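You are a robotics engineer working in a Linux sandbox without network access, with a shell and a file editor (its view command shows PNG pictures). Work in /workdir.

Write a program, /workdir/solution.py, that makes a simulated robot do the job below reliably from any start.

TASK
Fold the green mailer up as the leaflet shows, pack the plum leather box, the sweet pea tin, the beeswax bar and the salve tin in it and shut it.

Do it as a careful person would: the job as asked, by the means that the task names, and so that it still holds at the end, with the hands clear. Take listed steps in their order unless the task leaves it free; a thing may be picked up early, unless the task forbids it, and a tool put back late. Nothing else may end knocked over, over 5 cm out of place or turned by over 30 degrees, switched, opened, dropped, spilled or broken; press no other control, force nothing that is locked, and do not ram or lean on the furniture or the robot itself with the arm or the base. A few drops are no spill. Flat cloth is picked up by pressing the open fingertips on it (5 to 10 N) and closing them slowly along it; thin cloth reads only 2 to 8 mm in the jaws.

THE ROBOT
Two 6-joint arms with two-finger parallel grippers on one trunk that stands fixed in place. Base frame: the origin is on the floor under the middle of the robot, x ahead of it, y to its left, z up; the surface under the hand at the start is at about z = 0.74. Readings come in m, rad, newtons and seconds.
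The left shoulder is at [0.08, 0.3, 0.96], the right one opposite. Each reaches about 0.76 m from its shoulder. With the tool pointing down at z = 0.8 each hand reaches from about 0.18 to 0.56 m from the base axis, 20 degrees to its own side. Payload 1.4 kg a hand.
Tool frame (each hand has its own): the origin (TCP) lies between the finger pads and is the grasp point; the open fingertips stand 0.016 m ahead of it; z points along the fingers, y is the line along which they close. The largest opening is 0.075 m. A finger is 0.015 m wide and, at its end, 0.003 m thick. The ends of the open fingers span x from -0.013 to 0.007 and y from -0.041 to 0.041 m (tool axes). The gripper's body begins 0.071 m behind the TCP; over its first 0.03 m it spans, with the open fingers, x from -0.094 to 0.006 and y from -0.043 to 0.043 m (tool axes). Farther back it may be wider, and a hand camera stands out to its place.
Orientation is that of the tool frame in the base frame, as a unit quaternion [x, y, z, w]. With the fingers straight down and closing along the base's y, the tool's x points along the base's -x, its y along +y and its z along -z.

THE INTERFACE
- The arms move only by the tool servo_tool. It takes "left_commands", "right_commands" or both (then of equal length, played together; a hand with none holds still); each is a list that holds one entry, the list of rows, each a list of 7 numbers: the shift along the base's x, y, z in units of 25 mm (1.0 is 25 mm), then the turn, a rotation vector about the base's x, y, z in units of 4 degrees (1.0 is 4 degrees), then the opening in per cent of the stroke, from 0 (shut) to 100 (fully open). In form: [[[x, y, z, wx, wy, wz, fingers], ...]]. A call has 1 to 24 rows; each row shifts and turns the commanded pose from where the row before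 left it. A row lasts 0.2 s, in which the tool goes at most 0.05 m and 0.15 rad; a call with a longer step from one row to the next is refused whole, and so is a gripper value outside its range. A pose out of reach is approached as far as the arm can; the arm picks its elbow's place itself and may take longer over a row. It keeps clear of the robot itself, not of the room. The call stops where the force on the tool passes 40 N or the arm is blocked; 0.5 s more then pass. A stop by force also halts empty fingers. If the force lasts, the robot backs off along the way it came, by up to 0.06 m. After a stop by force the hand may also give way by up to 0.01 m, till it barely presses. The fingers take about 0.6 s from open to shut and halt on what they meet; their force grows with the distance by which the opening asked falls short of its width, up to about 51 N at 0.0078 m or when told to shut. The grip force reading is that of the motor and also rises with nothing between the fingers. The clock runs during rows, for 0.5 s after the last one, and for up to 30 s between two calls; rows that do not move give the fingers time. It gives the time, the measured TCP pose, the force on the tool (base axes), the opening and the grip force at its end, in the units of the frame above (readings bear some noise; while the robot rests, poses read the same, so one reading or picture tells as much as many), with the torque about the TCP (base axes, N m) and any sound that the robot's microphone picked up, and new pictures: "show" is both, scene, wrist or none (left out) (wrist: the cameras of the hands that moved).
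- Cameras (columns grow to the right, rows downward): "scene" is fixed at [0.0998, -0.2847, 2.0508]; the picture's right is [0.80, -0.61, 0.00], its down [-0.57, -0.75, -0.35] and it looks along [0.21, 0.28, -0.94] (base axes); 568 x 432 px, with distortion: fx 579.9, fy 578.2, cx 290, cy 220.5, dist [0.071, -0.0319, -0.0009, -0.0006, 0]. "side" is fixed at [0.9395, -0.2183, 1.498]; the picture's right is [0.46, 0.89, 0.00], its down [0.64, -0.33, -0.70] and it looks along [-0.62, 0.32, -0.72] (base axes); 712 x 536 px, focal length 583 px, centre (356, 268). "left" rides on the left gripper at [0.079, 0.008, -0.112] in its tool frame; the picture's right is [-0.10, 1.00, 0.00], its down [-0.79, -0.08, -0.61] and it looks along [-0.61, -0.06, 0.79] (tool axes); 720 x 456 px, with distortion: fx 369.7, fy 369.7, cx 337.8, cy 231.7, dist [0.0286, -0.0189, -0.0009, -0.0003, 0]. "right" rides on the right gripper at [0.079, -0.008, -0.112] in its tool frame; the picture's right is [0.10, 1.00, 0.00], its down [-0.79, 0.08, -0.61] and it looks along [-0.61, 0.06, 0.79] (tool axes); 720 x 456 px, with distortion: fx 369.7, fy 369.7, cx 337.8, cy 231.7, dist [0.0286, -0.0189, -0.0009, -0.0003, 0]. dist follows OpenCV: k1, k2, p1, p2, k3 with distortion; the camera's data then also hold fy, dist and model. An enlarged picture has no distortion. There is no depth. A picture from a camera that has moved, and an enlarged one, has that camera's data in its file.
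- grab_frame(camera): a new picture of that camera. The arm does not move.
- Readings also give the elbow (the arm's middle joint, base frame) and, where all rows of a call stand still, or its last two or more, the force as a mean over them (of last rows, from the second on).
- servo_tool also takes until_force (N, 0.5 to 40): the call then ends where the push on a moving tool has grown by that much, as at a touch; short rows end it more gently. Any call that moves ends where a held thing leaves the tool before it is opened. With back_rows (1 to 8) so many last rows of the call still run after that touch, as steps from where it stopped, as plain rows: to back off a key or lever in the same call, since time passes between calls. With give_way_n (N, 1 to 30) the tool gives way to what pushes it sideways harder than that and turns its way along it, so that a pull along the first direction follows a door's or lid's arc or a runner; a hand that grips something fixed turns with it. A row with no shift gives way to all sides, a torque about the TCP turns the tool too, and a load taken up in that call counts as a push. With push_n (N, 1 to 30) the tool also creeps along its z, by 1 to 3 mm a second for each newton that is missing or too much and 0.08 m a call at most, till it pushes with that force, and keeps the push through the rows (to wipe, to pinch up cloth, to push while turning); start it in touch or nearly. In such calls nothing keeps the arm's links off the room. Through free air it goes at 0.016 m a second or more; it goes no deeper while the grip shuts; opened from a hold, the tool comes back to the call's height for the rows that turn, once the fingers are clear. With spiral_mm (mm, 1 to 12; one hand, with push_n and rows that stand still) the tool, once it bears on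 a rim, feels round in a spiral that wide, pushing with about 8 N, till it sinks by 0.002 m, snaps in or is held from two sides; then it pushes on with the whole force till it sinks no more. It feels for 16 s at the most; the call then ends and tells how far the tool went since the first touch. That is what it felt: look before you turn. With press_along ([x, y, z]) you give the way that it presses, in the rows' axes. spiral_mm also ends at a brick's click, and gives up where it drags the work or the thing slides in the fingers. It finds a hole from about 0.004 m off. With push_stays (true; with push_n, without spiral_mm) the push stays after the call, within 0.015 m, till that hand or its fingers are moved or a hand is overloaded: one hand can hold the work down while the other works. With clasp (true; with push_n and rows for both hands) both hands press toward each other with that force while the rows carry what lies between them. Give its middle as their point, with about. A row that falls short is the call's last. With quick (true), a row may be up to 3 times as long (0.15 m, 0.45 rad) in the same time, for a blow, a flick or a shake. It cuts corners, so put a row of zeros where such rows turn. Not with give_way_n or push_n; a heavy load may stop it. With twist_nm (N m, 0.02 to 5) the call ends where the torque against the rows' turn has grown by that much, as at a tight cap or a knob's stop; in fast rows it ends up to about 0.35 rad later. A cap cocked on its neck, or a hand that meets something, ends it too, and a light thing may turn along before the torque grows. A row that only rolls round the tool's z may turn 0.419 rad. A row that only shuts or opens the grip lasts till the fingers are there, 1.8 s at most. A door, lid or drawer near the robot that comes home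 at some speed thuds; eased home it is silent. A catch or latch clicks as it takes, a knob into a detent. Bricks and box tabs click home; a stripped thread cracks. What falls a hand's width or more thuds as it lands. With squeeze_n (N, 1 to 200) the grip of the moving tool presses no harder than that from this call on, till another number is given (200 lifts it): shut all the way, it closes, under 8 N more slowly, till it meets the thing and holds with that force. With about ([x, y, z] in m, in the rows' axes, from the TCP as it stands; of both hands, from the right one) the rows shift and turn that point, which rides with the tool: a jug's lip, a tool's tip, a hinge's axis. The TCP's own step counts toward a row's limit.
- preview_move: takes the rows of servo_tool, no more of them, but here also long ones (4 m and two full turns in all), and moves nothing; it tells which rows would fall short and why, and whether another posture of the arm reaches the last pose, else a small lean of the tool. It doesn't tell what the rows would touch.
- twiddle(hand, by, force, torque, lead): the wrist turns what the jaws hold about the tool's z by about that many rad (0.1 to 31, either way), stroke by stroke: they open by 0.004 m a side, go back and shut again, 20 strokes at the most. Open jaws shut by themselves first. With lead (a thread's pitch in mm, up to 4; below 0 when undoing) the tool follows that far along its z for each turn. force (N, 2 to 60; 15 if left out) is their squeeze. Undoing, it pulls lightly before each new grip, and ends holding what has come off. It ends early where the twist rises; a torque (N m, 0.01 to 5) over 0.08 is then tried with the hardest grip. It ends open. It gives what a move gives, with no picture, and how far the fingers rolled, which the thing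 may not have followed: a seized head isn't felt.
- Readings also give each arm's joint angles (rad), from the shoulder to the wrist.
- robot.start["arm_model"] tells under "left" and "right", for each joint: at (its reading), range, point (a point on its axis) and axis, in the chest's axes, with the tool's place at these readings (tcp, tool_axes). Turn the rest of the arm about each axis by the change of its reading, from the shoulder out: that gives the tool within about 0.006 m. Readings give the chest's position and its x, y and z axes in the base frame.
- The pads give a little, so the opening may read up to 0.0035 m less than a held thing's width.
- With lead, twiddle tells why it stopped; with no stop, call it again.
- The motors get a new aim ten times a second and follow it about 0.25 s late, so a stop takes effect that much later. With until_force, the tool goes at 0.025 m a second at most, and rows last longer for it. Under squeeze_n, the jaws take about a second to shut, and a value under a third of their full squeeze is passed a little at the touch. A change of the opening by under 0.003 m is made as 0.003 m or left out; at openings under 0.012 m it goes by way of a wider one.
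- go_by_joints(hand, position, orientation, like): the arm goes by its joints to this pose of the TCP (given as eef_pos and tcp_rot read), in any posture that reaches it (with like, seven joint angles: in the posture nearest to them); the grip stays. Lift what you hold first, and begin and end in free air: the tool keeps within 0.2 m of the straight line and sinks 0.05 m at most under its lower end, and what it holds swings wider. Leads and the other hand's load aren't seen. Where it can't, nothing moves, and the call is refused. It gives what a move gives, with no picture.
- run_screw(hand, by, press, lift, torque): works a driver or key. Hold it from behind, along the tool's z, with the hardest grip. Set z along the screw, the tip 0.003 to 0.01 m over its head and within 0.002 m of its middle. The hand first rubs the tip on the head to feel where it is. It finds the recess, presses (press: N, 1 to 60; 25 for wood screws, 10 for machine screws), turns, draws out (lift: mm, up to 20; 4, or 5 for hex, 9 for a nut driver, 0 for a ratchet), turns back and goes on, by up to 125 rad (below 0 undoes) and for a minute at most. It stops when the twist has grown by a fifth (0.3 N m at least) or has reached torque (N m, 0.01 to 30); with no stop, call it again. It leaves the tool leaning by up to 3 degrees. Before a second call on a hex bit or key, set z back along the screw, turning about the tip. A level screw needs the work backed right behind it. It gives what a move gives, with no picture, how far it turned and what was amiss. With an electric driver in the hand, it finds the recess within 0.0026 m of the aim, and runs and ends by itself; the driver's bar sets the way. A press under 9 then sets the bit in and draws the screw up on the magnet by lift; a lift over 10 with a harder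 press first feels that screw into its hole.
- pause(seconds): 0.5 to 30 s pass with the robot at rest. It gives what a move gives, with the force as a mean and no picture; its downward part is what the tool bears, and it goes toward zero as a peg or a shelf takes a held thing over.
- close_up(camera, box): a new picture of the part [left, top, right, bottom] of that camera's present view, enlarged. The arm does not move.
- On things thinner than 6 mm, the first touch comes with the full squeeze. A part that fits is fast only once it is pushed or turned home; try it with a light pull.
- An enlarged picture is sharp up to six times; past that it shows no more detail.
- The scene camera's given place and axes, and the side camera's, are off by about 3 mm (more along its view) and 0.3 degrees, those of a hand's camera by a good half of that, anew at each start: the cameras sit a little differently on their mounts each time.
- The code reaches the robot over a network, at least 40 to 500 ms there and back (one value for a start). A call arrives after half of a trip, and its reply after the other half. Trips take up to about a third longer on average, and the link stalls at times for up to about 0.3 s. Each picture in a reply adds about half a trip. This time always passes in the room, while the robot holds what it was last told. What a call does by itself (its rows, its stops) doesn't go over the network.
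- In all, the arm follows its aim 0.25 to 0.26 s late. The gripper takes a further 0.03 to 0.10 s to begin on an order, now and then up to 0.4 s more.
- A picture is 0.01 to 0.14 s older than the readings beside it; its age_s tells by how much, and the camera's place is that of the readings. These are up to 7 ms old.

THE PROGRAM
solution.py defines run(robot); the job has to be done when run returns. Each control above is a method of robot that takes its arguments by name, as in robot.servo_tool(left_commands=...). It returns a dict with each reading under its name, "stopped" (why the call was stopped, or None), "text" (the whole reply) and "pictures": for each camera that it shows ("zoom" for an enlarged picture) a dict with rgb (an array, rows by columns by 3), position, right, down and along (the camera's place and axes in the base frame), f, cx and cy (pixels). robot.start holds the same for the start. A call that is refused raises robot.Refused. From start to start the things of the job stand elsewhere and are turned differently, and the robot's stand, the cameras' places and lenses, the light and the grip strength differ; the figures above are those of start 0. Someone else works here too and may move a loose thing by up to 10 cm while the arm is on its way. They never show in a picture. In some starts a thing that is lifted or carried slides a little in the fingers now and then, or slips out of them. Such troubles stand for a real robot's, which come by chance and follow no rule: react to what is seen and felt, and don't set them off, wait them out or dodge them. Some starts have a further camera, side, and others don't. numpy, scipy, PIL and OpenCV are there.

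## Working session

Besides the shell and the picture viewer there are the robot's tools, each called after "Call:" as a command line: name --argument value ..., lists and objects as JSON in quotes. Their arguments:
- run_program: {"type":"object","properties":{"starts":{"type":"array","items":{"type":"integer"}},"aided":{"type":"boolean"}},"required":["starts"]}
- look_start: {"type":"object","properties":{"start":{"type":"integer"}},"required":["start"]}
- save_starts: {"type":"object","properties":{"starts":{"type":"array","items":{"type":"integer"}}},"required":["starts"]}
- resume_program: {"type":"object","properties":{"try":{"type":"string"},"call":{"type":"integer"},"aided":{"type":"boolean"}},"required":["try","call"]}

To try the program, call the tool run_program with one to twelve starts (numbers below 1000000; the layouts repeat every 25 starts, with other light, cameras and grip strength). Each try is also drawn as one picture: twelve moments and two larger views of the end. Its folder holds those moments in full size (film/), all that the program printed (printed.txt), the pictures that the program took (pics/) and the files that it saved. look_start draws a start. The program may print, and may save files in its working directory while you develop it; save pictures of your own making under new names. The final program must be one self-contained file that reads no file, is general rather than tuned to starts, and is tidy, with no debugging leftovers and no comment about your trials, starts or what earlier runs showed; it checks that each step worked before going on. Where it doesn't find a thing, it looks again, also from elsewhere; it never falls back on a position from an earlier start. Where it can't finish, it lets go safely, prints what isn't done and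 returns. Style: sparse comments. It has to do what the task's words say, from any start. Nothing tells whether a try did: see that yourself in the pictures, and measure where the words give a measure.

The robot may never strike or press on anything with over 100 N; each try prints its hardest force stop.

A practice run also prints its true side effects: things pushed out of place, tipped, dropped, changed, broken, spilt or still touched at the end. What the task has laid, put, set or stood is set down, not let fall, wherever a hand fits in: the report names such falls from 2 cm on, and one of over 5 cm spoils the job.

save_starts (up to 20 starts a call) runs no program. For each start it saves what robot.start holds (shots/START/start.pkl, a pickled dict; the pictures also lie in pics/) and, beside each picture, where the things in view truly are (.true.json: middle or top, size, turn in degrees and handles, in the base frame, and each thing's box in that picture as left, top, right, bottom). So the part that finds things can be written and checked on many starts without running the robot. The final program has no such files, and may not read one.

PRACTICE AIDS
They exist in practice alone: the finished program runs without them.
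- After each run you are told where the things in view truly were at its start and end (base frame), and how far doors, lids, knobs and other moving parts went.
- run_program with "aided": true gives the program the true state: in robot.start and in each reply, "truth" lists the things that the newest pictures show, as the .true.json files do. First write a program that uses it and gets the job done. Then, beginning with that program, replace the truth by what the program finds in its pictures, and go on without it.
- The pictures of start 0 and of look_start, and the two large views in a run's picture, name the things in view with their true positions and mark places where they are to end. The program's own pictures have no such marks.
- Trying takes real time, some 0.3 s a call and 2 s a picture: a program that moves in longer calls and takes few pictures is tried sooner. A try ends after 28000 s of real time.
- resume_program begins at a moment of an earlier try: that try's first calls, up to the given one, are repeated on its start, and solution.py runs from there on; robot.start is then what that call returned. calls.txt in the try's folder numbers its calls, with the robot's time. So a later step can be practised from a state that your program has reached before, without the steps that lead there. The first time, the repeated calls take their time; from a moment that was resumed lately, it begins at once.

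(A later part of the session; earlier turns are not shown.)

```bash
cd /workdir; cat src/a_core.py src/b_model.py src/c_space.py
```

```text
import re
from contextlib import suppress
from itertools import product

import cv2
import numpy as np
from scipy.spatial.transform import Rotation as Rot

HANDS = ('left', 'right')
SIDE = {'left': 1, 'right': -1}
OTHER = {'left': 'right', 'right': 'left'}
EX, EY, EZ = np.eye(3)
TABLE_Z = 0.74
rad, deg = np.radians, np.degrees


class Failure(Exception):
    pass


class Stopped(Failure):
    pass


def mm(*values):
    return np.array(values, float) / 1000


def unit(v):
    return np.asarray(v, float) / np.linalg.norm(v)


def rot(axis, angle):
    return cv2.Rodrigues(np.asarray(axis, float) * float(angle))[0]


def rotvec(R):
    return Rot.from_matrix(R).as_rotvec()


def pose(R=np.eye(3), p=(0, 0, 0)):
    T = np.zeros(np.broadcast_shapes(np.shape(R)[:-2], np.shape(p)[:-1]) + (4, 4))
    T[..., :3, :3], T[..., :3, 3], T[..., 3, 3] = R, p, 1
    return T


def inv(T):
    return pose(T[:3, :3].T, -T[:3, :3].T @ T[:3, 3])


def apply(T, X):
    return np.asarray(X, float) @ T[:3, :3].T + T[:3, 3]


def hinge(point, axis, angle):
    R = rot(axis, angle)
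    return pose(R, point - R @ point)


def shifted(T, by):
    return pose(p=by) @ T


def between(A, B, t):
    turn = rotvec(B[:3, :3] @ A[:3, :3].T)
    return pose(rot(turn, t) @ A[:3, :3], A[:3, 3] + t * (B[:3, 3] - A[:3, 3]))


def distance(A, B):
    return np.linalg.norm(A[:3, 3] - B[:3, 3]), np.linalg.norm(rotvec(A[:3, :3] @ B[:3, :3].T))


def heading(T):
    return np.arctan2(T[1, 0], T[0, 0])


def steps(first, last, size):
    return np.linspace(first, last, max(2, int(np.ceil(abs(last - first) / size)) + 1))


Q_MIN = np.array([-2.583, -1.536, 0.035, -1.536, 0.035, -2.059])
Q_MAX = np.array([3.019, 2.059, 3.054, 1.536, 3.107, 2.059])
STIFFNESS = np.array([80, 80, 80, 10, 10, 10.0])
UPPER_ARM, FOREARM = 0.264, np.hypot(0.245, 0.06)
DOWN = np.diag([-1.0, 1.0, -1.0])
TIP, PALM, SLANT = mm(0, 0, 16), mm(6, 0, -71), mm(-33, 0, -6.4)
STROKE = 0.075


def joint_frames(hand, q):
    """Tool pose, and a point and the axis of each joint."""
    s = SIDE[hand]
    q0, q1, q2, q3, q4, q5 = np.moveaxis(q, -1, 0)[..., None]
    ahead = np.cos(q0) * EX - s * np.sin(q0) * EY
    across = np.cos(q0) * EY + s * np.sin(q0) * EX

    def slanted(angle):
        return np.sin(angle) * ahead + np.cos(angle) * EZ

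    foot = 0 * ahead + (0.06, 0.3 * s, 0.96)
    shoulder = foot + 0.02 * ahead
    elbow = shoulder + UPPER_ARM * slanted(q1)
    top = elbow + 0.245 * slanted(q1 + q2) + 0.06 * slanted(q1 + q2 - np.pi / 2)
    down, forward = slanted(q1 + q2 + q3), slanted(q1 + q2 + q3 - np.pi / 2)
    wrist = top + 0.074 * down
    z, side = np.sin(q4) * down - s * np.cos(q4) * across, np.sin(q4) * across + s * np.cos(q4) * down
    x, y = -np.cos(q5) * forward - s * np.sin(q5) * side, np.cos(q5) * side - s * np.sin(q5) * forward
    return (pose(np.stack([x, y, z], -1), wrist + 0.044 * x + 0.1663 * z),
            np.stack([foot, shoulder, elbow, top, wrist, wrist], -2),
            np.stack([0 * ahead - s * EZ, across, across, across, s * forward, -s * z], -2))


def give(hand, q, push, contact=TIP):
    """How far the soft joints' aims must lead for this point of the tool to exert this force."""
    T, points, axes = joint_frames(hand, q)
    tip = T[..., None, :3, :] @ (*contact, 1)
    return np.cross(axes, tip - points) @ np.asarray(push, float) / STIFFNESS


def solve_joints(hand, T):
    """Elbow-up joint angles for tool poses; the elbow's angle is negative where the arm is too short."""
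    s = SIDE[hand]
    x, y, z = np.moveaxis(T[..., :3, :] @ (-0.044, 0, -0.1663, 1) - (0.06, 0.3 * s, 0.96), -1, 0)
    yaw = np.arctan2(y, x)
    R = T[..., :3, :3] @ DOWN
    cos, sin = np.cos(yaw)[..., None], np.sin(yaw)[..., None]
    ahead, across = cos * R[..., 0, :] + sin * R[..., 1, :], cos * R[..., 1, :] - sin * R[..., 0, :]
    pitch = np.arctan2(ahead[..., 2], R[..., 2, 2])
    lean = -np.arcsin(np.clip(across[..., 2], -1, 1))
    roll = np.arctan2(across[..., 0], across[..., 1])
    u, v = np.hypot(x, y) - 0.02 + 0.074 * np.sin(pitch), z + 0.074 * np.cos(pitch)
    c = (u * u + v * v - UPPER_ARM ** 2 - FOREARM ** 2) / (2 * UPPER_ARM * FOREARM)
    bend = np.arccos(np.clip(c, -1, 1))
    shoulder = np.arctan2(u, v) - np.arctan2(FOREARM * np.sin(bend), UPPER_ARM + FOREARM * np.cos(bend))
    elbow = np.where(c > 1, -c, bend + np.arctan2(0.06, 0.245))
    return np.stack([-s * yaw, shoulder, elbow, pitch + np.pi - shoulder - elbow, np.pi / 2 + s * lean, s * roll], -1)


def joint_room(q):
    """How far the joints are from their limits, and the elbow and the wrist from lying straight."""
    return np.min([np.minimum(q - Q_MIN, Q_MAX - q).min(-1), q[..., 2] - 0.5, q[..., 4] - 0.09], 0)


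# The blank, in its own frame: origin under the middle of the floor, x toward the lid, y to the left.
CARD = 0.0028


class Panel:
    def __init__(self, parent, point, axis, outline, holes=()):
        self.parent, self.axis, self.point = parent, np.array(axis, float), mm(*point, 500 * CARD)
        self.rings = [np.array(ring, float) / 1000 for ring in (outline, *holes)]
        self.length = np.ptp(self.rings[0] @ self.axis[:2])
        hull = cv2.convexHull(np.array(outline, np.float32))[:, 0] / 1000
        sides = np.roll(hull, -1, 0) - hull
        self.walls = np.c_[sides[:, 1], -sides[:, 0]] / np.linalg.norm(sides, axis=1)[:, None]
        self.limits = (self.walls * hull).sum(1)
        spots, normals = [], []
        for k, ring in enumerate(self.rings):
            ahead = np.roll(ring, -1, 0)
            sense = np.sign((ring[:, 0] * ahead[:, 1] - ring[:, 1] * ahead[:, 0]).sum()) * (-1 if k else 1)
            for a, b in zip(ring, ahead):
                n = int(round(np.linalg.norm(b - a) / 0.005))
                for t in (np.arange(n) + 0.5) / max(n, 1):
                    spots.append([*(a + t * (b - a)), 0])
                    normals.append(sense * unit([b[1] - a[1], a[0] - b[0], 0]))
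        self.spots, self.normals = np.array(spots), np.array(normals)
        self.corners = np.r_[np.c_[hull, 0 * hull[:, 0]], self.spots[::5]] + CARD / 2 * EZ

    def beyond(self, flat):
        return (self.walls @ flat.T - self.limits[:, None]).max(0)


def make_panels():
    def both(half):
        return half + [(x, -y) for x, y in half[::-1]]

    def wide(half):
        return half + [(-x, y) for x, y in half[::-1]]

    slots = [[(a * 21.5, b * 98.8), (a * 49, b * 98.8), (a * 49, b * 104), (a * 21.5, b * 104)]
             for a in (1, -1) for b in (1, -1)]
    panels = {
        'floor': Panel(None, (0, 0), EZ, both([(-66.5, 108.2), (66.5, 108.2)]), slots),
        'front': Panel('floor', (-66.5, 0), EY, both(
            [(-123.3, 2), (-124.8, 5.6), (-128.4, 9.5), (-134, 11.3), (-134, 105), (-66.5, 105)])),
        'back': Panel('floor', (66.5, 0), -EY, both([(66.5, 105), (134.2, 105)])),
        'lid': Panel('back', (134.2, 0), -EY, both([(134.2, 97.5), (263.5, 97.5)])),
        'tuck': Panel('lid', (263.5, 0), -EY, both(
            [(263.5, 91.8), (302, 91.8), (311, 90.3), (317.7, 86.5), (323.3, 78.8), (325, 70)]))}
    ear = [(70, 104.8), (70, 162.5), (73.5, 166.6), (116, 166.6), (129, 142.5), (131.3, 104.8)]
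    for hand, s in SIDE.items():
        for name, parent, at, outline in (
                ('front ear', 'front', 104.8, [(-x, y) for x, y in ear]),
                ('back ear', 'back', 104.8, ear),
                ('outer', 'floor', 108.2, wide([(68, 108.2), (68, 176.3)])),
                ('top', hand + ' outer', 176.3, wide([(64, 176.3), (64, 183.1)])),
                ('inner', hand + ' top', 183.1, wide([(62.8, 183.1), (60.5, 248.3)])),
                ('wing', 'lid', 96, [(137, 96), (139, 106.5), (143, 115), (151, 126), (162.3, 136.3),
                                     (191.8, 155.2), (235.8, 155.2), (257.6, 96)])):
            panels[f'{hand} {name}'] = Panel(parent, (0, s * at), s * EX, [(x, s * y) for x, y in outline])
    for name, panel in panels.items():
        outside = (panel.spots + 0.0007 * panel.normals)[:, :2]
        panel.cut = np.all([other.beyond(outside) > 0 for other in panels.values() if other is not panel], 0)
        panel.chain = [] if panel.parent is None else panels[panel.parent].chain + [name]
    return panels


PANELS = make_panels()
FOLDS = [name for name in PANELS if name != 'floor']


def panel_poses(M, angles):
    """Pose of each panel, from the floor's pose and the fold angles in degrees."""
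    poses = {'floor': M}
    for name in FOLDS:
        panel = PANELS[name]
        poses[name] = poses[panel.parent] @ hinge(panel.point, panel.axis, rad(angles.get(name, 0)))
    return poses


def first_hit(eye, targets, poses, skip=None):
    """How far along each ray (1 at its target) the first panel lies."""
    nearest = np.full(len(targets), np.inf)
    for name, T in poses.items():
        if name != skip:
            start = (eye - T[:3, 3]) @ T[:3, :3]
            rays = (targets - eye) @ T[:3, :3]
            t = (np.clip(start[2], 0, CARD) - start[2]) / (rays[:, 2] + 1e-12)
            hit = (t > 0) & (PANELS[name].beyond(start[:2] + t[:, None] * rays[:, :2]) < 0)
            nearest[hit] = np.minimum(nearest[hit], t[hit])
    return nearest


def finger_balls():
    """Rows of x, y (outward from the pad), z and radius in mm."""
    balls = []
    for z, r, n in ((14.5, 1.5, 3), (8, 2, 3), (0, 2.4, 4), (-10, 3, 5), (-22, 5, 5), (-36, 8, 5), (-52, 11, 5), (-64, 12, 5)):
        slant = max(-94, -6 - (16 - z) * 88 / 73)
        for t in np.linspace(0, 1, n):
            thick = max(min(r, 3), r * (1 - 0.4 * t))
            balls.append((6 - r + t * (slant + 1.5 * thick - 6 + r), thick, z, thick))
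    return balls


def tool_balls(hand, finger, rail):
    """Centres, radii and the jaw that carries each."""
    eye = np.array([90, 8 * SIDE[hand], -122])
    balls = [(x, jaw * y, z, r, jaw) for x, y, z, r in finger for jaw in (1, -1)]
    balls += [(*ball, 0) for ball in rail]
    balls += [(-44, 0, -115, 32, 0), (-44, 0, -140, 33, 0), (-44, 0, -170, 42, 0), (*eye, 20, 0)]
    balls += [(*(eye * (t, t, 1)), 10, 0) for t in (0, 0.22, 0.44, 0.66)]
    balls = np.array(balls, float)
    return balls[:, :3] / 1000, balls[:, 3] / 1000, balls[:, 4]


FINE = {hand: tool_balls(hand, finger_balls(),
                         [(x, y, -86, 15) for x in (-79, -56, -32, -9) for y in (-28, 0, 28)]
                         + [(x, y, -78, 7) for x in (-87, -1) for y in (-36, 36)]) for hand in HANDS}
COARSE = {hand: tool_balls(hand, [(-3, 2, 4, 13), (-17, 5, -22, 24), (-14, 10, -55, 25), (-48, 9, -50, 24), (-81, 11, -64, 19)],
                           [(x, y, -85, 28) for x in (-74, -14) for y in (-23, 23)]) for hand in HANDS}
LINK_RADII = mm(41, 42, 41, 35, 35, 35, 52, 52, 46, 38, 38, 38)


def body(hand, q, gap, model):
    """Centres and radii of balls that cover the hand and the arm, for several sets of joint angles."""
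    centres, radii, jaws = model[hand]
    centres = centres + np.outer(jaws * gap / 2, EY)
    T, points, axes = joint_frames(hand, np.reshape(q, (-1, 6)))
    _, shoulder, elbow, top, wrist, _ = points.transpose(1, 0, 2)
    knee = elbow + (top - elbow) * 0.29 + np.cross(top - elbow, axes[:, 1]) * 0.175
    links = [wrist + 0.063 * SIDE[hand] * axes[:, 4], (wrist + top) / 2] + [top + t * (knee - top) for t in (0, 0.24, 0.48, 0.72, 1)]
    links += [(knee + elbow) / 2] + [elbow + t * (shoulder - elbow) for t in (0, 0.25, 0.5, 0.75)]
    tool = centres @ T[:, :3, :3].transpose(0, 2, 1) + T[:, None, :3, 3]
    return np.concatenate([tool, np.stack(links, 1)], 1), np.r_[radii, LINK_RADII]


def box_distance(X, T, half):
    beyond = np.abs(apply(inv(T), X)) - half
    return np.linalg.norm(np.maximum(beyond, 0), axis=-1) + np.minimum(beyond.max(-1), 0)


STAND = [(pose(p=(0.025, 0, 0.82)), mm(135, 440, 30)), (pose(p=(-0.1, 0, 1.2)), mm(40, 40, 400))]
MARGINS = np.r_[np.clip(0.14 * np.linalg.norm(FINE['left'][0] - TIP, axis=1) - 0.003, -0.002, 0.014), np.full(len(LINK_RADII), 0.016)]
ARM_MARGIN, STAND_MARGIN = 0.024, 0.016
TIGHT = 60


def stand_room(X, radii):
    return np.min([(box_distance(X[:, :-3], *box) - radii[:-3]).min(1) for box in STAND], 0)


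def apart(left, right):
    (X, a), (Y, b) = left, right
    return (np.linalg.norm(X[:, :, None] - Y[:, None], axis=-1) - a[:, None] - b).min((1, 2))


def overlap(X, radii, others):
    flat, (centres, sizes) = X.reshape(-1, 3).astype(np.float32), (np.float32(part) for part in others)
    room = np.sqrt(np.abs((flat ** 2).sum(1) + (centres ** 2).sum(1)[:, None] - 2 * centres @ flat.T)) - sizes[:, None]
    return (radii - room.min(0).reshape(X.shape[:2])).max(1)


class Space:
    """What a hand keeps clear of: the table, panels, boxes, the robot's stand and the other arm.

    The arms keep apart both where they are and where their aims lead, as the robot's own check asks."""

    def __init__(self, panels, boxes, cargo, arm=None, lead=None):
        self.panels, self.boxes, self.cargo, self.arm, self.lead = panels, boxes, cargo, arm, lead

    def beside(self, hand, T, gap, push=(0, 0, 0)):
        q = solve_joints(hand, T)
        arm, lead = ((X[0], radii) for X, radii in (body(hand, a, gap, COARSE) for a in (q, q + give(hand, q, push))))
        return Space(self.panels, self.boxes, self.cargo, arm, lead)

    def room(self, X, reach):
        room = X[:, 2] - TABLE_Z
        for T, half in self.boxes:
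            near = np.flatnonzero(X[:, 2] < T[2, 3] + np.abs(T[2, :3]) @ half + reach)
            room[near] = np.minimum(room[near], box_distance(X[near], T, half))
        for name, T in self.panels.items():
            off = np.abs(X @ T[:3, 2] - T[:3, 3] @ T[:3, 2] - CARD / 2) - CARD / 2
            near = np.flatnonzero(off < reach)
            flat = (X[near] - T[:3, 3]) @ T[:3, :2]
            beyond = PANELS[name].beyond(flat)
            room[near] = np.minimum(room[near], np.hypot(np.maximum(beyond, 0), np.maximum(off[near], 0)))
        return room

    def pierced(self, hand, T, gap):
        """For sequences of tool poses: at which of them a finger has passed through a panel."""
        centres, _, jaws = FINE[hand]
        X = (centres + np.outer(jaws * gap / 2, EY)) @ np.swapaxes(T[..., :3, :3], -1, -2) + T[..., None, :3, 3]
        hits = np.zeros(X.shape[:-1], bool)[..., 1:, :]
        for name, frame in self.panels.items():
            local = apply(inv(frame), X) - CARD / 2 * EZ
            before, after = local[..., :-1, :, :], local[..., 1:, :, :]
            over = before[..., 2] * after[..., 2] < 0
            before, after = before[over], after[over]
            flat = (before + (after - before) * before[:, 2:] / (before - after)[:, 2:])[:, :2]
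            hits[over] |= PANELS[name].beyond(flat) < 0.002
        return np.cumsum(hits.any(-1), -1) > 0

    def cost(self, hand, T, gap, extra=0.0, push=(0, 0, 0)):
        """Roughly the square, in mm, of how much room is missing at each tool pose; over TIGHT is too little."""
        q = solve_joints(hand, T)
        cost = (np.maximum(0.16 - joint_room(q), 0) * 75) ** 2
        live = np.flatnonzero(cost < 400)
        cost[cost >= 400] = 1e4
        if not len(live):
            return cost
        places = [(q[live], self.arm)]
        if np.any(push) or self.arm and np.any(self.arm[0] != self.lead[0]):
            lead = q[live] + give(hand, q[live], push)
            cost[live] += (np.maximum(0.06 - joint_room(lead), 0) * 100) ** 2
            places.append((lead, self.lead))
        lack = np.zeros(len(live))
        for angles, other in places:
            X, radii = body(hand, angles, gap, COARSE)
            lack = np.maximum(lack, STAND_MARGIN - stand_room(X, radii))
            if other:
                lack = np.maximum(lack, overlap(X, radii, other) + ARM_MARGIN + extra)
        cost[live] += (800 * lack) ** 2
        live = live[cost[live] < 400]
        X, radii = body(hand, q[live], gap, FINE)
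        reach = np.tile(radii + MARGINS + extra, len(live))
        lack = 1000 * np.maximum(reach - self.room(X.reshape(-1, 3), reach), 0).reshape(X.shape[:2])
        cost[live] += 0.7 * lack.max(1, initial=0) ** 2 + 0.15 * (lack ** 2).sum(1)
        if hand in self.cargo and len(live):
            X = self.cargo[hand] @ T[live, :3, :3].transpose(0, 2, 1) + T[live, None, :3, 3]
            room = self.room(X.reshape(-1, 3), 0.014 + extra).reshape(X.shape[:2]).min(1)
            cost[live] += (1000 * np.maximum(0.014 + extra - room, 0)) ** 2
        return cost


def orientations():
    k = np.arange(190) + 0.5
    tilt, bearing = np.arccos(1 - 1.1 * k / len(k)), k * np.pi * (3 - 5 ** 0.5)
    leans = Rot.from_rotvec(np.c_[np.cos(bearing), np.sin(bearing), 0 * k] * tilt[:, None]).as_matrix()
    return np.array([lean @ rot(EZ, roll) @ DOWN for lean in leans for roll in rad(np.arange(0, 360, 15))])


ORIENTATIONS = orientations()
JITTER = Rot.from_rotvec(np.r_[[[0, 0, 0]], np.random.default_rng(0).normal(0, rad(4), (120, 3))]).as_matrix()


class Station:
    """A moment of a stroke: place(R) gives the tool poses for orientations R, and what each costs."""

    def __init__(self, space, gap=0.0, push=(0, 0, 0), place=None):
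        self.place, self.space, self.gap, self.push = place, space, gap, push


def steer(hand, stations):
    """Tool poses through the stations that keep the most room and turn little, and the worst cost among them."""
    options = [ORIENTATIONS] * len(stations)
    for _ in range(3):
        layers, total = [], None
        for station, R in zip(stations, options):
            T, wish = station.place(R)
            T, wish = T[wish < 200], wish[wish < 200]
            cost = station.space.cost(hand, T, station.gap, push=station.push)
            keep = np.flatnonzero(cost < 400)
            if not len(keep):
                return None, np.inf
            T, cost, own = T[keep], cost[keep], (cost + wish)[keep]
            came = None
            if layers:
                now, last = (np.float32(deg(solve_joints(hand, poses))) for poses in (T, layers[-1][0]))
                turn = (now ** 2).sum(1)[:, None] + (last ** 2).sum(1) - 2 * now @ last.T
                through = total.astype(np.float32) + 0.02 * turn + 2 * np.maximum(turn - 26 ** 2, 0)
                came = through.argmin(1)
                own = own + through[np.arange(len(came)), came]
            layers.append((T, cost, came))
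            total = own
        k, path, worst = total.argmin(), [], 0
        for T, cost, came in layers[::-1]:
            path.insert(0, T[k])
            worst = max(worst, cost[k])
            k = None if came is None else came[k]
        options = [JITTER @ T[:3, :3] for T in path]
    if np.abs(np.diff(solve_joints(hand, np.array(path)), axis=0)).max() > rad(32):
        worst = max(worst, 2 * TIGHT)
    return path, worst


def choose(hand, strokes, stations, wish):
    """The best of several whole strokes (stroke, station, 4, 4), and its worst cost."""
    worst, total = np.zeros(len(strokes)), np.array(wish, float)
    for k, station in enumerate(stations):
        live = np.flatnonzero(worst < 400)
        cost = station.space.cost(hand, strokes[live, k], station.gap, push=station.push)
        worst[live] = np.maximum(worst[live], cost)
        total[live] += cost / len(stations)
    best = np.argmin(total + worst)
    return best, worst[best]


def joint_line(hand, A, B, step=0.02):
    a, b = solve_joints(hand, A), solve_joints(hand, B)
    shift, turn = distance(A, B)
    n = int(np.ceil(max(shift, 0.22 * turn, 0.2 * np.abs(a - b).max(), step) / step))
    return joint_frames(hand, a + np.arange(1, n + 1)[:, None] / n * (b - a))[0]


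def route(hand, A, B, gaps, space, extra, tries):
    """A way between two tool poses that is clear for both openings of the jaws, as a list of poses, or None."""
    random = np.random.default_rng(1)
    cramped = {gap: 10 + 1.3 * space.cost(hand, np.array([A, B]), gap, extra) for gap in gaps}

    def clear(T):
        fade = np.clip(1.3 - np.linalg.norm(T[:, None, :3, 3] - [A[:3, 3], B[:3, 3]], axis=2) / 0.03, 0, 1)
        return all(np.all(space.cost(hand, T, gap, extra) < np.maximum((fade * ends).max(1), 20)) for gap, ends in cramped.items())

    def leg(C, D):
        line = np.concatenate([[C], joint_line(hand, C, D, 0.008)])
        return clear(line[::5]) and not any(space.pierced(hand, line, gap).any() for gap in gaps) and clear(line)

    def exits(T):
        ways = (EZ, -T[:3, 2], unit(EZ / 2 - T[:3, 2]), unit(EZ + SIDE[hand] * EY), SIDE[hand] * EY, unit(EZ - EX))
        places = [shifted(T, length * way) for length in (0.04, 0.08, 0.13) for way in ways]
        return [T] + [C for C in places if clear(C[None]) and leg(T, C)]

    if leg(A, B):
        return list(joint_line(hand, A, B))
    starts, ends = exits(A), exits(B)
    ways = [(C, D) for C in starts for D in ends]
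    ways.sort(key=lambda way: sum(distance(*pair)[0] for pair in zip((A, *way), (*way, B))))
    ways = ways[1:40]
    for k in range(tries):
        C, D = starts[random.integers(len(starts))], ends[random.integers(len(ends))]
        via = between(C, D, random.uniform(0.2, 0.8))
        spread = 0.03 + 0.0008 * k
        via = pose(rot(random.normal(0, 4 * spread, 3), 1) @ via[:3, :3],
                   via[:3, 3] + spread * (random.normal(0, 1, 3) + EZ + SIDE[hand] * EY / 2))
        if clear(via[None]):
            ways.append((C, via, D))
    for way in ways:
        if all(leg(C, D) for C, D in zip(way, way[1:])):
            return [T for C, D in zip((A, *way), (*way, B)) if C is not D for T in joint_line(hand, C, D)]
    return None
```

```bash
cd /workdir; cat src/d_view.py src/e_items.py
```

```text
TABLE_COLOUR = np.array([160, 140, 120.0])
TABLE_SPOTS = np.array(list(product(np.arange(0.3, 0.67, 0.01), np.arange(-0.33, 0.28, 0.01), [TABLE_Z])))
# A tone is lightness, redness and yellowness, against the table's colour.
TONE_AXES = np.float32([[1 / 3, 1, 0.5], [1 / 3, -1, 0.5], [1 / 3, 0, -1]])
CHEST = pose(p=(0, 0, 0.96))
CORNERS = np.array([[a, b, c] for a in (-1, 1) for b in (-1, 1) for c in (-1, 1)])


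class View:
    """A picture with its camera, and its pixels sorted by colour."""

    def __init__(self, camera, picture, arm=None):
        axes = np.c_[picture['right'], picture['down'], picture['along']]
        self.camera, self.T = camera, pose(Rot.from_matrix(axes).as_matrix(), picture['position'])
        self.mount, self.q = (inv(joint_frames(camera, arm.q)[0]) @ self.T, arm.links) if arm else (self.T, None)
        self.f = np.array([picture['f'], picture.get('fy') or picture['f']])
        self.c = np.array([picture['cx'], picture['cy']]) - 0.5
        self.dist = np.zeros(5) if picture.get('dist') is None else np.array(picture['dist'], float)
        self.rgb = cv2.GaussianBlur(np.asarray(picture['rgb'], np.float32), (0, 0), 0.7)
        self.shape = self.rgb.shape[:2]
        self.hidden = np.zeros(self.shape, np.uint8)

    def pixels(self, X):
        """Pixels of points given in the camera's frame."""
        z = np.maximum(X[..., 2], 0.004)
        x, y = X[..., 0] / z, X[..., 1] / z
        k1, k2, p1, p2, k3 = self.dist
        r2 = np.minimum(x * x + y * y, 1.8)
        g = 1 + r2 * (k1 + r2 * (k2 + r2 * k3))
        xy = np.stack([x * g + p1 * 2 * x * y + p2 * (r2 + 2 * x * x), y * g + p1 * (r2 + 2 * y * y) + p2 * 2 * x * y], -1)
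        return xy * self.f + self.c

    def project(self, X):
        return self.pixels(apply(inv(self.T), X))

    def depth(self, X):
        return (X - self.T[:3, 3]) @ self.T[:3, 2]

    def sample(self, image, uv, outside=0):
        flat = np.ascontiguousarray(uv, np.float32).reshape(-1, 2)
        padded = np.resize(flat, (max(1, -(-len(flat) // 1000)), 1000, 2))
        got = cv2.remap(image, padded, None, cv2.INTER_LINEAR, borderMode=cv2.BORDER_CONSTANT, borderValue=outside)
        return got.reshape((-1,) + image.shape[2:])[:len(flat)].reshape(uv.shape[:-1] + image.shape[2:])

    def shows(self, uv, items=False):
        return self.sample(self.arms if items else self.hidden, uv, 1) == 0

    def hide(self, balls, boxes):
        self.hidden[:] = 0
        if self.camera in HANDS:
            self.hidden[int(0.775 * self.shape[0]):] = 1
        for X, radii in balls:
            for uv, z, r in zip(self.project(X), self.depth(X), radii):
                if z > r + 0.03 and np.abs(uv).max() < 3000:
                    cv2.circle(self.hidden, tuple(np.round(uv).astype(int)), int(self.f[0] * (1.15 * r + 0.003) / z), 1, -1)
        for k, (T, half) in enumerate(STAND[:1] + boxes):
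            X = apply(T, CORNERS * half)
            if self.depth(X).min() > 0.03:
                cv2.fillConvexPoly(self.hidden, cv2.convexHull(np.clip(self.project(X), -9e3, 9e3).astype(np.int32)), 1)
            if k == 0:
                self.arms = self.hidden.copy()

    def balance(self, table):
        """Take the colour cast out by the table's colour, or by the one given where too little of it is seen."""
        uv = self.project(TABLE_SPOTS)
        seen = self.sample(self.rgb, uv[self.shows(uv) & (self.depth(TABLE_SPOTS) > 0.05)])
        seen = seen[(seen[:, 0] + seen[:, 2] > 1.65 * seen[:, 1]) & (seen[:, 1] > 50)]
        self.table = np.median(seen, 0) if len(seen) > 120 else table
        colour = self.rgb / np.float32(self.table)
        self.tone = np.log(colour + 0.12) @ TONE_AXES
        r, g, b = cv2.split(colour * np.float32(TABLE_COLOUR * self.table[1] / TABLE_COLOUR[1]))
        self.tint = g - np.maximum(r, b)
        self.green = self.tint / (np.max([r, g, b], 0) + 12)
        self.greenness = cv2.resize(np.clip(self.green / 0.04 - 1, -1, 1) * (self.hidden == 0), None, fx=0.5, fy=0.5, interpolation=cv2.INTER_AREA)

    def cover(self, poses):
        """The green less the other colours within the panels' outlines, in square metres at one metre."""
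        inside = np.zeros(self.greenness.shape, np.uint8)
        for name, T in poses.items():
            X = apply(inv(self.T) @ T, PANELS[name].corners)
            X = X[X[:, 2] > 0.03]
            if len(X) > 2:
                corners = np.clip(self.pixels(X) - 0.5, -4e3, 4e3) * 8
                cv2.fillConvexPoly(inside, cv2.convexHull(corners.astype(np.int32)), 1, shift=4)
        return self.greenness[inside > 0].sum() * 4 / self.f.prod()

    def edges(self, poses, names):
        """For each panel: the points where its face should be seen to end, and the way out in the picture."""
        eye, found = self.T[:3, 3], []
        for name in names:
            panel, T = PANELS[name], poses[name]
            spots = panel.spots + CARD * EZ * (apply(inv(T), eye)[2] > 0)
            X, out = apply(T, spots), panel.normals @ T[:3, :3].T
            sight = eye - X
            sight /= np.linalg.norm(sight, axis=1)[:, None]
            uv, scale = self.project(X), self.f[0] / np.maximum(self.depth(X), 0.01)
            along = np.cross(T[:3, 2], out)
            t = self.project(X + 0.001 * along) - uv
            n = np.c_[t[:, 1], -t[:, 0]] / (np.linalg.norm(t, axis=1)[:, None] + 1e-9)
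            n *= np.where(((self.project(X + 0.001 * out) - uv) * n).sum(1) < 0, -1, 1)[:, None]
            ok = (self.depth(X) > 0.04) & self.shows(uv) & (np.abs(sight @ T[:3, 2]) * scale > 70)
            across = np.cross(along, sight)
            across *= (np.sign((across * out).sum(1)) / (np.linalg.norm(across, axis=1) + 1e-9))[:, None]
            rim = np.abs((across @ T[:3, 2])) * CARD * scale * ((sight * out).sum(1) > 0) * panel.cut
            found.append((name, spots[ok], X[ok], uv[ok], n[ok], across[ok] / scale[ok, None], rim[ok]))
        edges = []
        for name, spots, X, uv, n, pixel, rim in found:
            if len(X):
                front = first_hit(eye, np.r_[X - 2 * pixel, X + 2.5 * pixel], poses, name).reshape(2, -1)
                ok = (front.min(0) > 0.998) & ((rim > 1.3) | (front[1] == np.inf))
                edges.append((name, spots[ok], uv[ok], n[ok]))
        return edges

    def green_ends(self, uv, n, reach):
        """How far along n the nearest end of the green lies; nan where there is none within reach."""
        most = int(reach.max())
        offsets = np.arange(-most - 3, most + 4)
        line = uv[:, None] + offsets[:, None] * n[:, None]
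        green, tint, clear = self.sample(self.green, line), self.sample(self.tint, line), self.shows(line)
        drop = tint[:, 2:-4] - tint[:, 4:-2]
        before, after = np.maximum(green[:, :-6], green[:, 1:-5]), np.minimum(green[:, 4:-2], green[:, 5:-1])
        good = (before > 0.06) & (after < 0.45 * before) & clear[:, :-6] & clear[:, 6:] & (drop > 3)
        good[:, 1:-1] &= (drop[:, 1:-1] >= drop[:, :-2]) & (drop[:, 1:-1] > drop[:, 2:])
        good[:, [0, -1]] = False
        good &= np.abs(offsets[3:-3]) <= reach[:, None]
        k = np.clip(np.where(good, np.abs(offsets[3:-3]), 1e3).argmin(1), 1, 2 * most - 1)
        a, b, c = (drop[np.arange(len(k)), k + d] for d in (-1, 0, 1))
        return np.where(good.any(1), offsets[k + 3] + 0.5 * (a - c) / np.minimum(a - 2 * b + c, -1e-6), np.nan)


def twists(axes, points):
    return np.c_[axes, np.cross(points, axes)]


def slides(axes):
    return np.c_[np.zeros((len(axes), 3)), axes]


def nudge(T, d):
    return T @ pose(rot(d[3:], 1), d[:3])


class Belief:
    """What is known of the joints' offsets, the cameras' places, the mailer's place and its fold angles."""

    def __init__(self):
        def mount(shift, turn):
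            return [shift / 1000] * 3 + [rad(turn)] * 3

        parts = {'place': [0.015, 0.015, rad(3)], 'scene': mount(5, 0.3), 'side': mount(5, 0.3), 'trunk': mm(5, 3, 3, 3, 5, 25)}
        for hand in HANDS:
            parts.update({hand + ' joints': mm(20, 8, 10, 32, 30, 50), hand: mount(1.7, 0.2), hand + ' play': mount(0.6, 0.14)})
        parts.update({name: [rad(0.1)] for name in FOLDS})
        ends = np.cumsum([len(part) for part in parts.values()])
        self.at = {name: slice(end - len(part), end) for (name, part), end in zip(parts.items(), ends)}
        self.first = np.concatenate(list(parts.values()))
        self.x, self.P, self.locked = np.zeros(ends[-1]), np.diag(self.first ** 2), set()
        self['trunk'][:] = mm(0, 1, -3, 0, -24, 0)
        for hand in HANDS:
            self[hand + ' joints'][:] = mm(0, 10, -6, 0, 0, 0)

    def __getitem__(self, name):
        return self.x[self.at[name]]

    def set(self, name, value, sigma):
        at = self.at[name]
        self.x[at], self.P[at], self.P[:, at] = value, 0, 0
        self.P[at, at] = np.diag(np.broadcast_to(np.square(sigma), at.stop - at.start))

    def loosen(self, name, sigma):
        at = self.at[name]
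        self.P[at, at] += np.diag(np.broadcast_to(np.square(sigma), at.stop - at.start))

    def lock(self, names):
        for name in names:
            self.set(name, rad(90), rad(0.5))
            self.locked.add(name)

    def doubt(self, name):
        return np.sqrt(np.diag(self.P)[self.at[name]])

    @property
    def M(self):
        x, y, yaw = self['place']
        return pose(rot(EZ, yaw), (x, y, TABLE_Z))

    @property
    def angles(self):
        return {name: float(deg(self[name][0])) for name in FOLDS}

    def poses(self, changes=None):
        return panel_poses(self.M, {**self.angles, **(changes or {})})

    @property
    def trunk(self):
        return nudge(CHEST, self['trunk']) @ inv(CHEST)

    def tool(self, hand, q):
        return self.trunk @ joint_frames(hand, q + self[hand + ' joints'])[0]

    def joints(self, hand, T):
        return solve_joints(hand, inv(self.trunk) @ T) - self[hand + ' joints']

    def aim(self, view):
        """Put the view's camera where it is believed to be; returns how each unknown moves the world in it."""
        camera, moves = view.camera, np.zeros((len(self.x), 6))
        if camera in HANDS:
            T, points, axes = joint_frames(camera, view.q + self[camera + ' joints'])
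            view.T = nudge(self.trunk @ T @ view.mount, self[camera] + self[camera + ' play'])
            moves[self.at[camera + ' joints']] = -twists(axes @ self.trunk[:3, :3].T, apply(self.trunk, points))
            moves[self.at['trunk']] = -np.r_[slides(np.eye(3)), twists(np.eye(3), CHEST[:3, 3])]
        else:
            view.T = nudge(view.mount, self[camera])
        axes = view.T[:3, :3].T
        for name in (camera, camera + ' play'):
            if name in self.at:
                moves[self.at[name]] = -np.r_[slides(axes), twists(axes, view.T[:3, 3])]
        moves[self.at['place']] = np.r_[slides([EX, EY]), twists([EZ], self.M[:3, 3])]
        return moves

    def rows(self, view, moves, poses, name, spots, n):
        X = apply(poses[name], spots)
        uv = view.project(X)
        slope = np.stack([((view.project(X + 1e-4 * e) - uv) * n).sum(1) / 1e-4 for e in np.eye(3)], 1)
        moves = moves.copy()
        for fold in PANELS[name].chain:
            T = poses[fold]
            moves[self.at[fold]] = twists([T[:3, :3] @ PANELS[fold].axis], apply(T, PANELS[fold].point))
        return np.c_[np.cross(X, slope), slope] @ moves.T, np.hypot(0.6, 0.0004 * np.linalg.norm(slope, axis=1))

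    def fit(self, views, schedule=(1, 0.7, 0.5, 0.3, 0.17, 0.08, 0, 0)):
        """Fit all unknowns to the card's edges; returns for each panel how many were expected and found."""
        for hand in HANDS:
            self.set(hand + ' play', 0, self.first[self.at[hand + ' play']])
        prior, root = self.x.copy(), np.linalg.cholesky(self.P + 1e-14 * np.eye(len(self.x)))
        H, u = np.eye(len(prior)), np.zeros(len(prior))
        for share in schedule:
            poses, parts, tally = self.poses(), [], {name: np.zeros(2) for name in PANELS}
            for view in views:
                moves = self.aim(view)
                for name, spots, uv, n in view.edges(poses, PANELS):
                    if len(spots):
                        J, noise = self.rows(view, moves, poses, name, spots, n)
                        J = J @ root
                        reach = np.clip(2.5 * share * np.linalg.norm(J, axis=1), 2 + 2 * noise, 55)
                        off = view.green_ends(uv, n, reach)
                        ok = np.isfinite(off)
                        tally[name] += len(ok), (np.abs(off[ok]) < 2.5 * noise[ok]).sum()
                        parts.append((J[ok], off[ok], np.maximum(noise, reach / 5)[ok]))
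            if not parts:
                break
            J, off, scale = (np.concatenate(part) for part in zip(*parts))
            step = np.zeros(len(u))
            for _ in range(6):
                w = 0.25 / (scale ** 2 + (off - J @ step) ** 2)
                H = J.T @ (w[:, None] * J) + np.eye(len(u))
                step = np.linalg.solve(H, J.T @ (w * off) - u)
            u += step
            self.x = prior + root @ u
        self.P = root @ np.linalg.solve(H, root.T)
        for view in views:
            self.aim(view)
        return tally

    def probes(self, view):
        """Points that should look green (+1) and points round them that should not (-1), in the mailer's frame."""
        poses = self.poses()
        inner = [apply(poses[name], (panel.spots - 0.008 * panel.normals)[::4]) for name, panel in PANELS.items() if 'top' not in name]
        outer = [apply(poses[name], (panel.spots + 0.012 * panel.normals)[::3]) for name, panel in PANELS.items()]
        inner, outer = np.concatenate(inner), np.concatenate(outer)
        outer = outer[first_hit(view.T[:3, 3], outer, poses) == np.inf]
        weights = np.r_[np.full(len(inner), 1 / len(inner)), np.full(len(outer), -1 / max(len(outer), 1))]
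        return apply(inv(self.M), np.r_[inner, outer]), weights

    def search(self, views, span, turn):
        """Move the mailer to where its shape covers the green best; returns how well, from -1 to 1."""
        for step in (0.016, 0.004):
            shifts = np.arange(-span, span + 1e-6, step)
            shifts = np.stack(np.meshgrid(shifts, shifts, [0]), -1).reshape(-1, 1, 3)
            turns = steps(-turn, turn, 5 * step)
            score, seen = np.zeros((2, len(turns), len(shifts)))
            for view in views:
                X, weights = self.probes(view)
                for k, angle in enumerate(turns):
                    uv = view.project(apply(self.M @ pose(rot(EZ, angle)), X) + shifts)
                    score[k] += view.sample(view.greenness, uv / 2) @ weights
                    seen[k] += view.shows(uv) @ np.abs(weights)
            k, best = np.unravel_index((score / np.sqrt(seen + 0.3)).argmax(), score.shape)
            self.x[self.at['place']] += (*shifts[best, 0, :2], turns[k])
            span, turn = step, 5 * step
        self.set('place', self['place'].copy(), (0.005, 0.005, 0.025))
        return score[k, best] / (seen[k, best] + 0.1)

    def support(self, views, changes):
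        """How well the pictures bear these fold angles out, by outline and by edges."""
        names = [name for name, panel in PANELS.items() if set(changes) & set(panel.chain)]
        poses, score = self.poses(changes), 0
        for view in views:
            score += view.cover(poses) * max(view.depth(self.M[:3, 3]), 0.15) ** 2 / 3e-5
            edges = view.edges(poses, names)
            if sum(len(edge[1]) for edge in edges):
                X = np.concatenate([apply(poses[name], spots) for name, spots, _, _ in edges])
                uv, n = (np.concatenate([edge[k] for edge in edges]) for k in (2, 3))
                reach = 2 + 0.0025 * view.f[0] / view.depth(X)
                off = np.nan_to_num(view.green_ends(uv, n, reach), nan=99)
                score += (np.maximum(1 - (off / reach) ** 2, 0) - 0.3).sum()
        return score

    def scan(self, views, fold):
        """Set a fold to the angle that the pictures bear out best."""
        now, doubt = deg(self[fold][0]), max(deg(self.doubt(fold)[0]), 2)

        def best(angles):
            return max(angles, key=lambda angle: self.support(views, {fold: angle}) - 2.5 * np.log1p(((angle - now) / doubt) ** 2 / 2))

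        rough = best([now, *steps(max(now - 70, -30), min(now + 50, 130), 4)])
        self.set(fold, rad(best(rough + np.arange(-3, 4))), rad(min(doubt, 3)))

    def refit(self, views, folds=()):
        """Fit, with a search for these folds' angles and for whatever is not seen where it should be."""
        for name in set(FOLDS) - self.locked:
            self.loosen(name, rad(np.clip(abs(self.angles[name]) / 8, 0.3, 2)))
        self.loosen('place', (0.001, 0.001, 0.005))
        for fold in folds:
            self.scan(views, fold)
        for span in (0.016, 0.128, None):
            x, P = self.x.copy(), self.P.copy()
            tally = self.fit(views)
            lost = [name for name in FOLDS if name not in self.locked and poor(sum(tally[other] for other in FOLDS if name in PANELS[other].chain))]
            astray = poor(sum(count for name, count in tally.items() if abs(sum(self.angles[fold] for fold in PANELS[name].chain)) < 4))
            if not span or len(views) < 2 or not astray and (span > 0.1 or not lost):
                return tally
            self.x, self.P = x, P
            for view in views:
                self.aim(view)
            if astray:
                self.search(views, span, 4 * span)
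            for fold in lost:
                self.scan(views, fold)


def poor(count):
    return count[1] < 0.55 * count[0] - 2


class Item:
    """Size, tones of the top and the sides, the place in the box, and the turns of the jaws with which it is put there."""

    def __init__(self, size, top, side, place, turns):
        self.half, self.place, self.turns, self.round = mm(*size) / 2, mm(*place, 0), turns, size[0] == size[1]
        self.top, self.side = np.float32(top), np.float32(side)
        a, b, h = self.half
        if self.round:
            normals = np.array([rot(EZ, turn) @ EX for turn in rad(np.arange(0, 360, 18))])
            rim = a * normals + h * EZ
        else:
            half = [((x, b, h), EY) for x in np.linspace(-0.8, 0.8, 6) * a] + [((a, y, h), EX) for y in np.linspace(-0.7, 0.7, 4) * b]
            rim, normals = (np.r_[part, np.multiply(part, (-1, -1, 1))] for part in zip(*half))
        self.rim, self.normals = np.float32(rim), np.float32(normals)

    def width(self, turn):
        return 2 * self.half[int(turn % 180 == 0)]

    def likeness(self, view, poses, flipped, play):
        """How much of the picture's variation round each pose the item's faces explain, up to 1."""
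        T = np.float32(inv(view.T) @ poses).transpose(0, 2, 1)
        blur = np.clip(T[:, 3:, 2:3] * float(1.5 / view.f[0]), 0.0012, 0.004)
        near = np.maximum(blur, play)
        rim, out, down = self.rim @ T[:, :3, :3] + T[:, 3:, :3], self.normals @ T[:, :3, :3], -2 * float(self.half[2]) * T[:, 2:3, :3]
        front = -(rim * out).sum(-1) / np.linalg.norm(rim, axis=-1)
        inset, top = (0, self.side) if flipped else (0.003 * self.round, self.top)
        foot = np.where(front[..., None] > 0, rim + down, rim - inset * out)
        wide = np.clip(front * 0.007 / blur[:, 0], 0, 1)
        faces = (([rim - (inset + depth) * out for depth in (near, 0.0055, 0.008)], 1, top, (-0.8, 0.3)),
                 ([rim + share * down for share in (0.4, 0.7)], np.minimum(2 * wide, 1), np.tile(wide, 2)[..., None] * self.side, (-0.5, 0.5)),
                 ([foot + depth * out for depth in (near, 0.007)], 1, None, None))
        tones, weights, errors, unseen = [], [], [], 0
        for rings, weight, want, light in faces:
            X = np.concatenate(rings, 1)
            uv = view.pixels(X)
            tone, seen = view.sample(view.tone, uv), view.shows(uv, True) & (X[..., 2] > 0.03)
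            weight = np.tile(weight * np.ones_like(front), len(rings))
            w, unseen = weight * seen, unseen + (weight * ~seen).sum(1)
            want = mean(tone, w) if want is None else want + np.clip(mean(tone - want, w), *light) * np.float32(EX)
            tones.append(tone)
            weights.append(w)
            errors.append(unlike(tone, want))
        tone, w, error = (np.concatenate(part, 1) for part in (tones, weights, errors))
        total = unlike(tone, mean(tone, w))
        return (w * (total - error)).sum(1) / ((w * total).sum(1) + 1.5 + 0.2 * unseen)

    def locate(self, view, around, span, flipped=False, taken=()):
        """The likeness of the likeliest pose in the plane of this one and within this span of it, and that pose."""
        grid = np.stack(np.meshgrid(*(steps(-half, half, 0.007) for half in np.broadcast_to(span, 2))), -1)
        X = apply(around, np.dstack([grid, np.full(grid.shape[:2], self.half[2])]))
        uv = view.project(X)
        seen = view.shows(uv, True) & (view.depth(X) > 0.05)
        for T, half in taken:
            seen &= box_distance(X, T, half) > 0.012
        tone = view.sample(view.tone, uv)
        near = unlike(cv2.blur(tone, (2, 2)) * (0.4, 1, 1), self.top * (0.4, 1, 1)) < 0.25
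        busy = (cv2.blur(tone ** 2, (9, 9)) - cv2.blur(tone, (9, 9)) ** 2) @ TONE_WEIGHTS > 0.007
        grid = grid[seen & (near | flipped) & (busy | (len(grid) < 12))]
        tries = np.array([(x, y, turn) for x, y in grid for turn in rad([0] if self.round else np.arange(-80, 90, 20))])
        if not len(tries):
            return 0, around

        def poses(tries):
            return around @ pose(Rot.from_rotvec(tries[:, 2:] * EZ).as_matrix(), tries * (1, 1, 0))

        def scores(tries, play):
            return np.concatenate([self.likeness(view, poses(tries[k:k + 2000]), flipped, play) for k in range(0, len(tries), 2000)])

        score, best = scores(tries, 0.004), []
        for _ in range(8):
            best.append(tries[score.argmax()].copy())
            score[(np.linalg.norm(tries[:, :2] - best[-1][:2], axis=1) < 0.016) & (np.cos(2 * (tries[:, 2] - best[-1][2])) > 0)] = -9
        best, moves = np.array(best), np.array(list(product((0, -1, 1), repeat=3))) * (1, 1, 30 * (not self.round))
        for step in (0.004, 0.003, 0.002, 0.0014, 0.001, 0.0006, 0.0004):
            tries = best[:, None] + step * moves
            score = scores(tries.reshape(-1, 3), step).reshape(len(best), -1)
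            best = tries[np.arange(len(best)), score.argmax(1)]
        return score.max(), poses(best)[score.max(1).argmax()]


def mean(values, weights):
    return (weights[:, None] @ values) / (weights.sum(1)[:, None, None] + 1e-6)


def unlike(a, b):
    square = (a - b) ** 2 @ TONE_WEIGHTS
    return square / (1 + square / 0.8)


TONE_WEIGHTS = np.float32([1, 9, 3])
ITEMS = {
    'plum leather box': Item((70, 45, 18), (0.36, 0, 0), (-1.05, 0.32, -0.14), (0, -61), (0, 180)),
    'beeswax bar': Item((70, 30, 17), (0.13, 0.11, 0.76), (-0.55, 0.27, 0.83), (0, 67), (0, 180)),
    'salve tin': Item((48, 48, 18), (-0.07, 0.3, 0.8), (-0.52, 0.04, 0.11), (30, 7), range(0, 360, 15)),
    'sweet pea tin': Item((60, 42, 17), (0.45, -0.02, -0.03), (-0.95, 0.75, 0.5), (-26, 7), (90, 270))}
```

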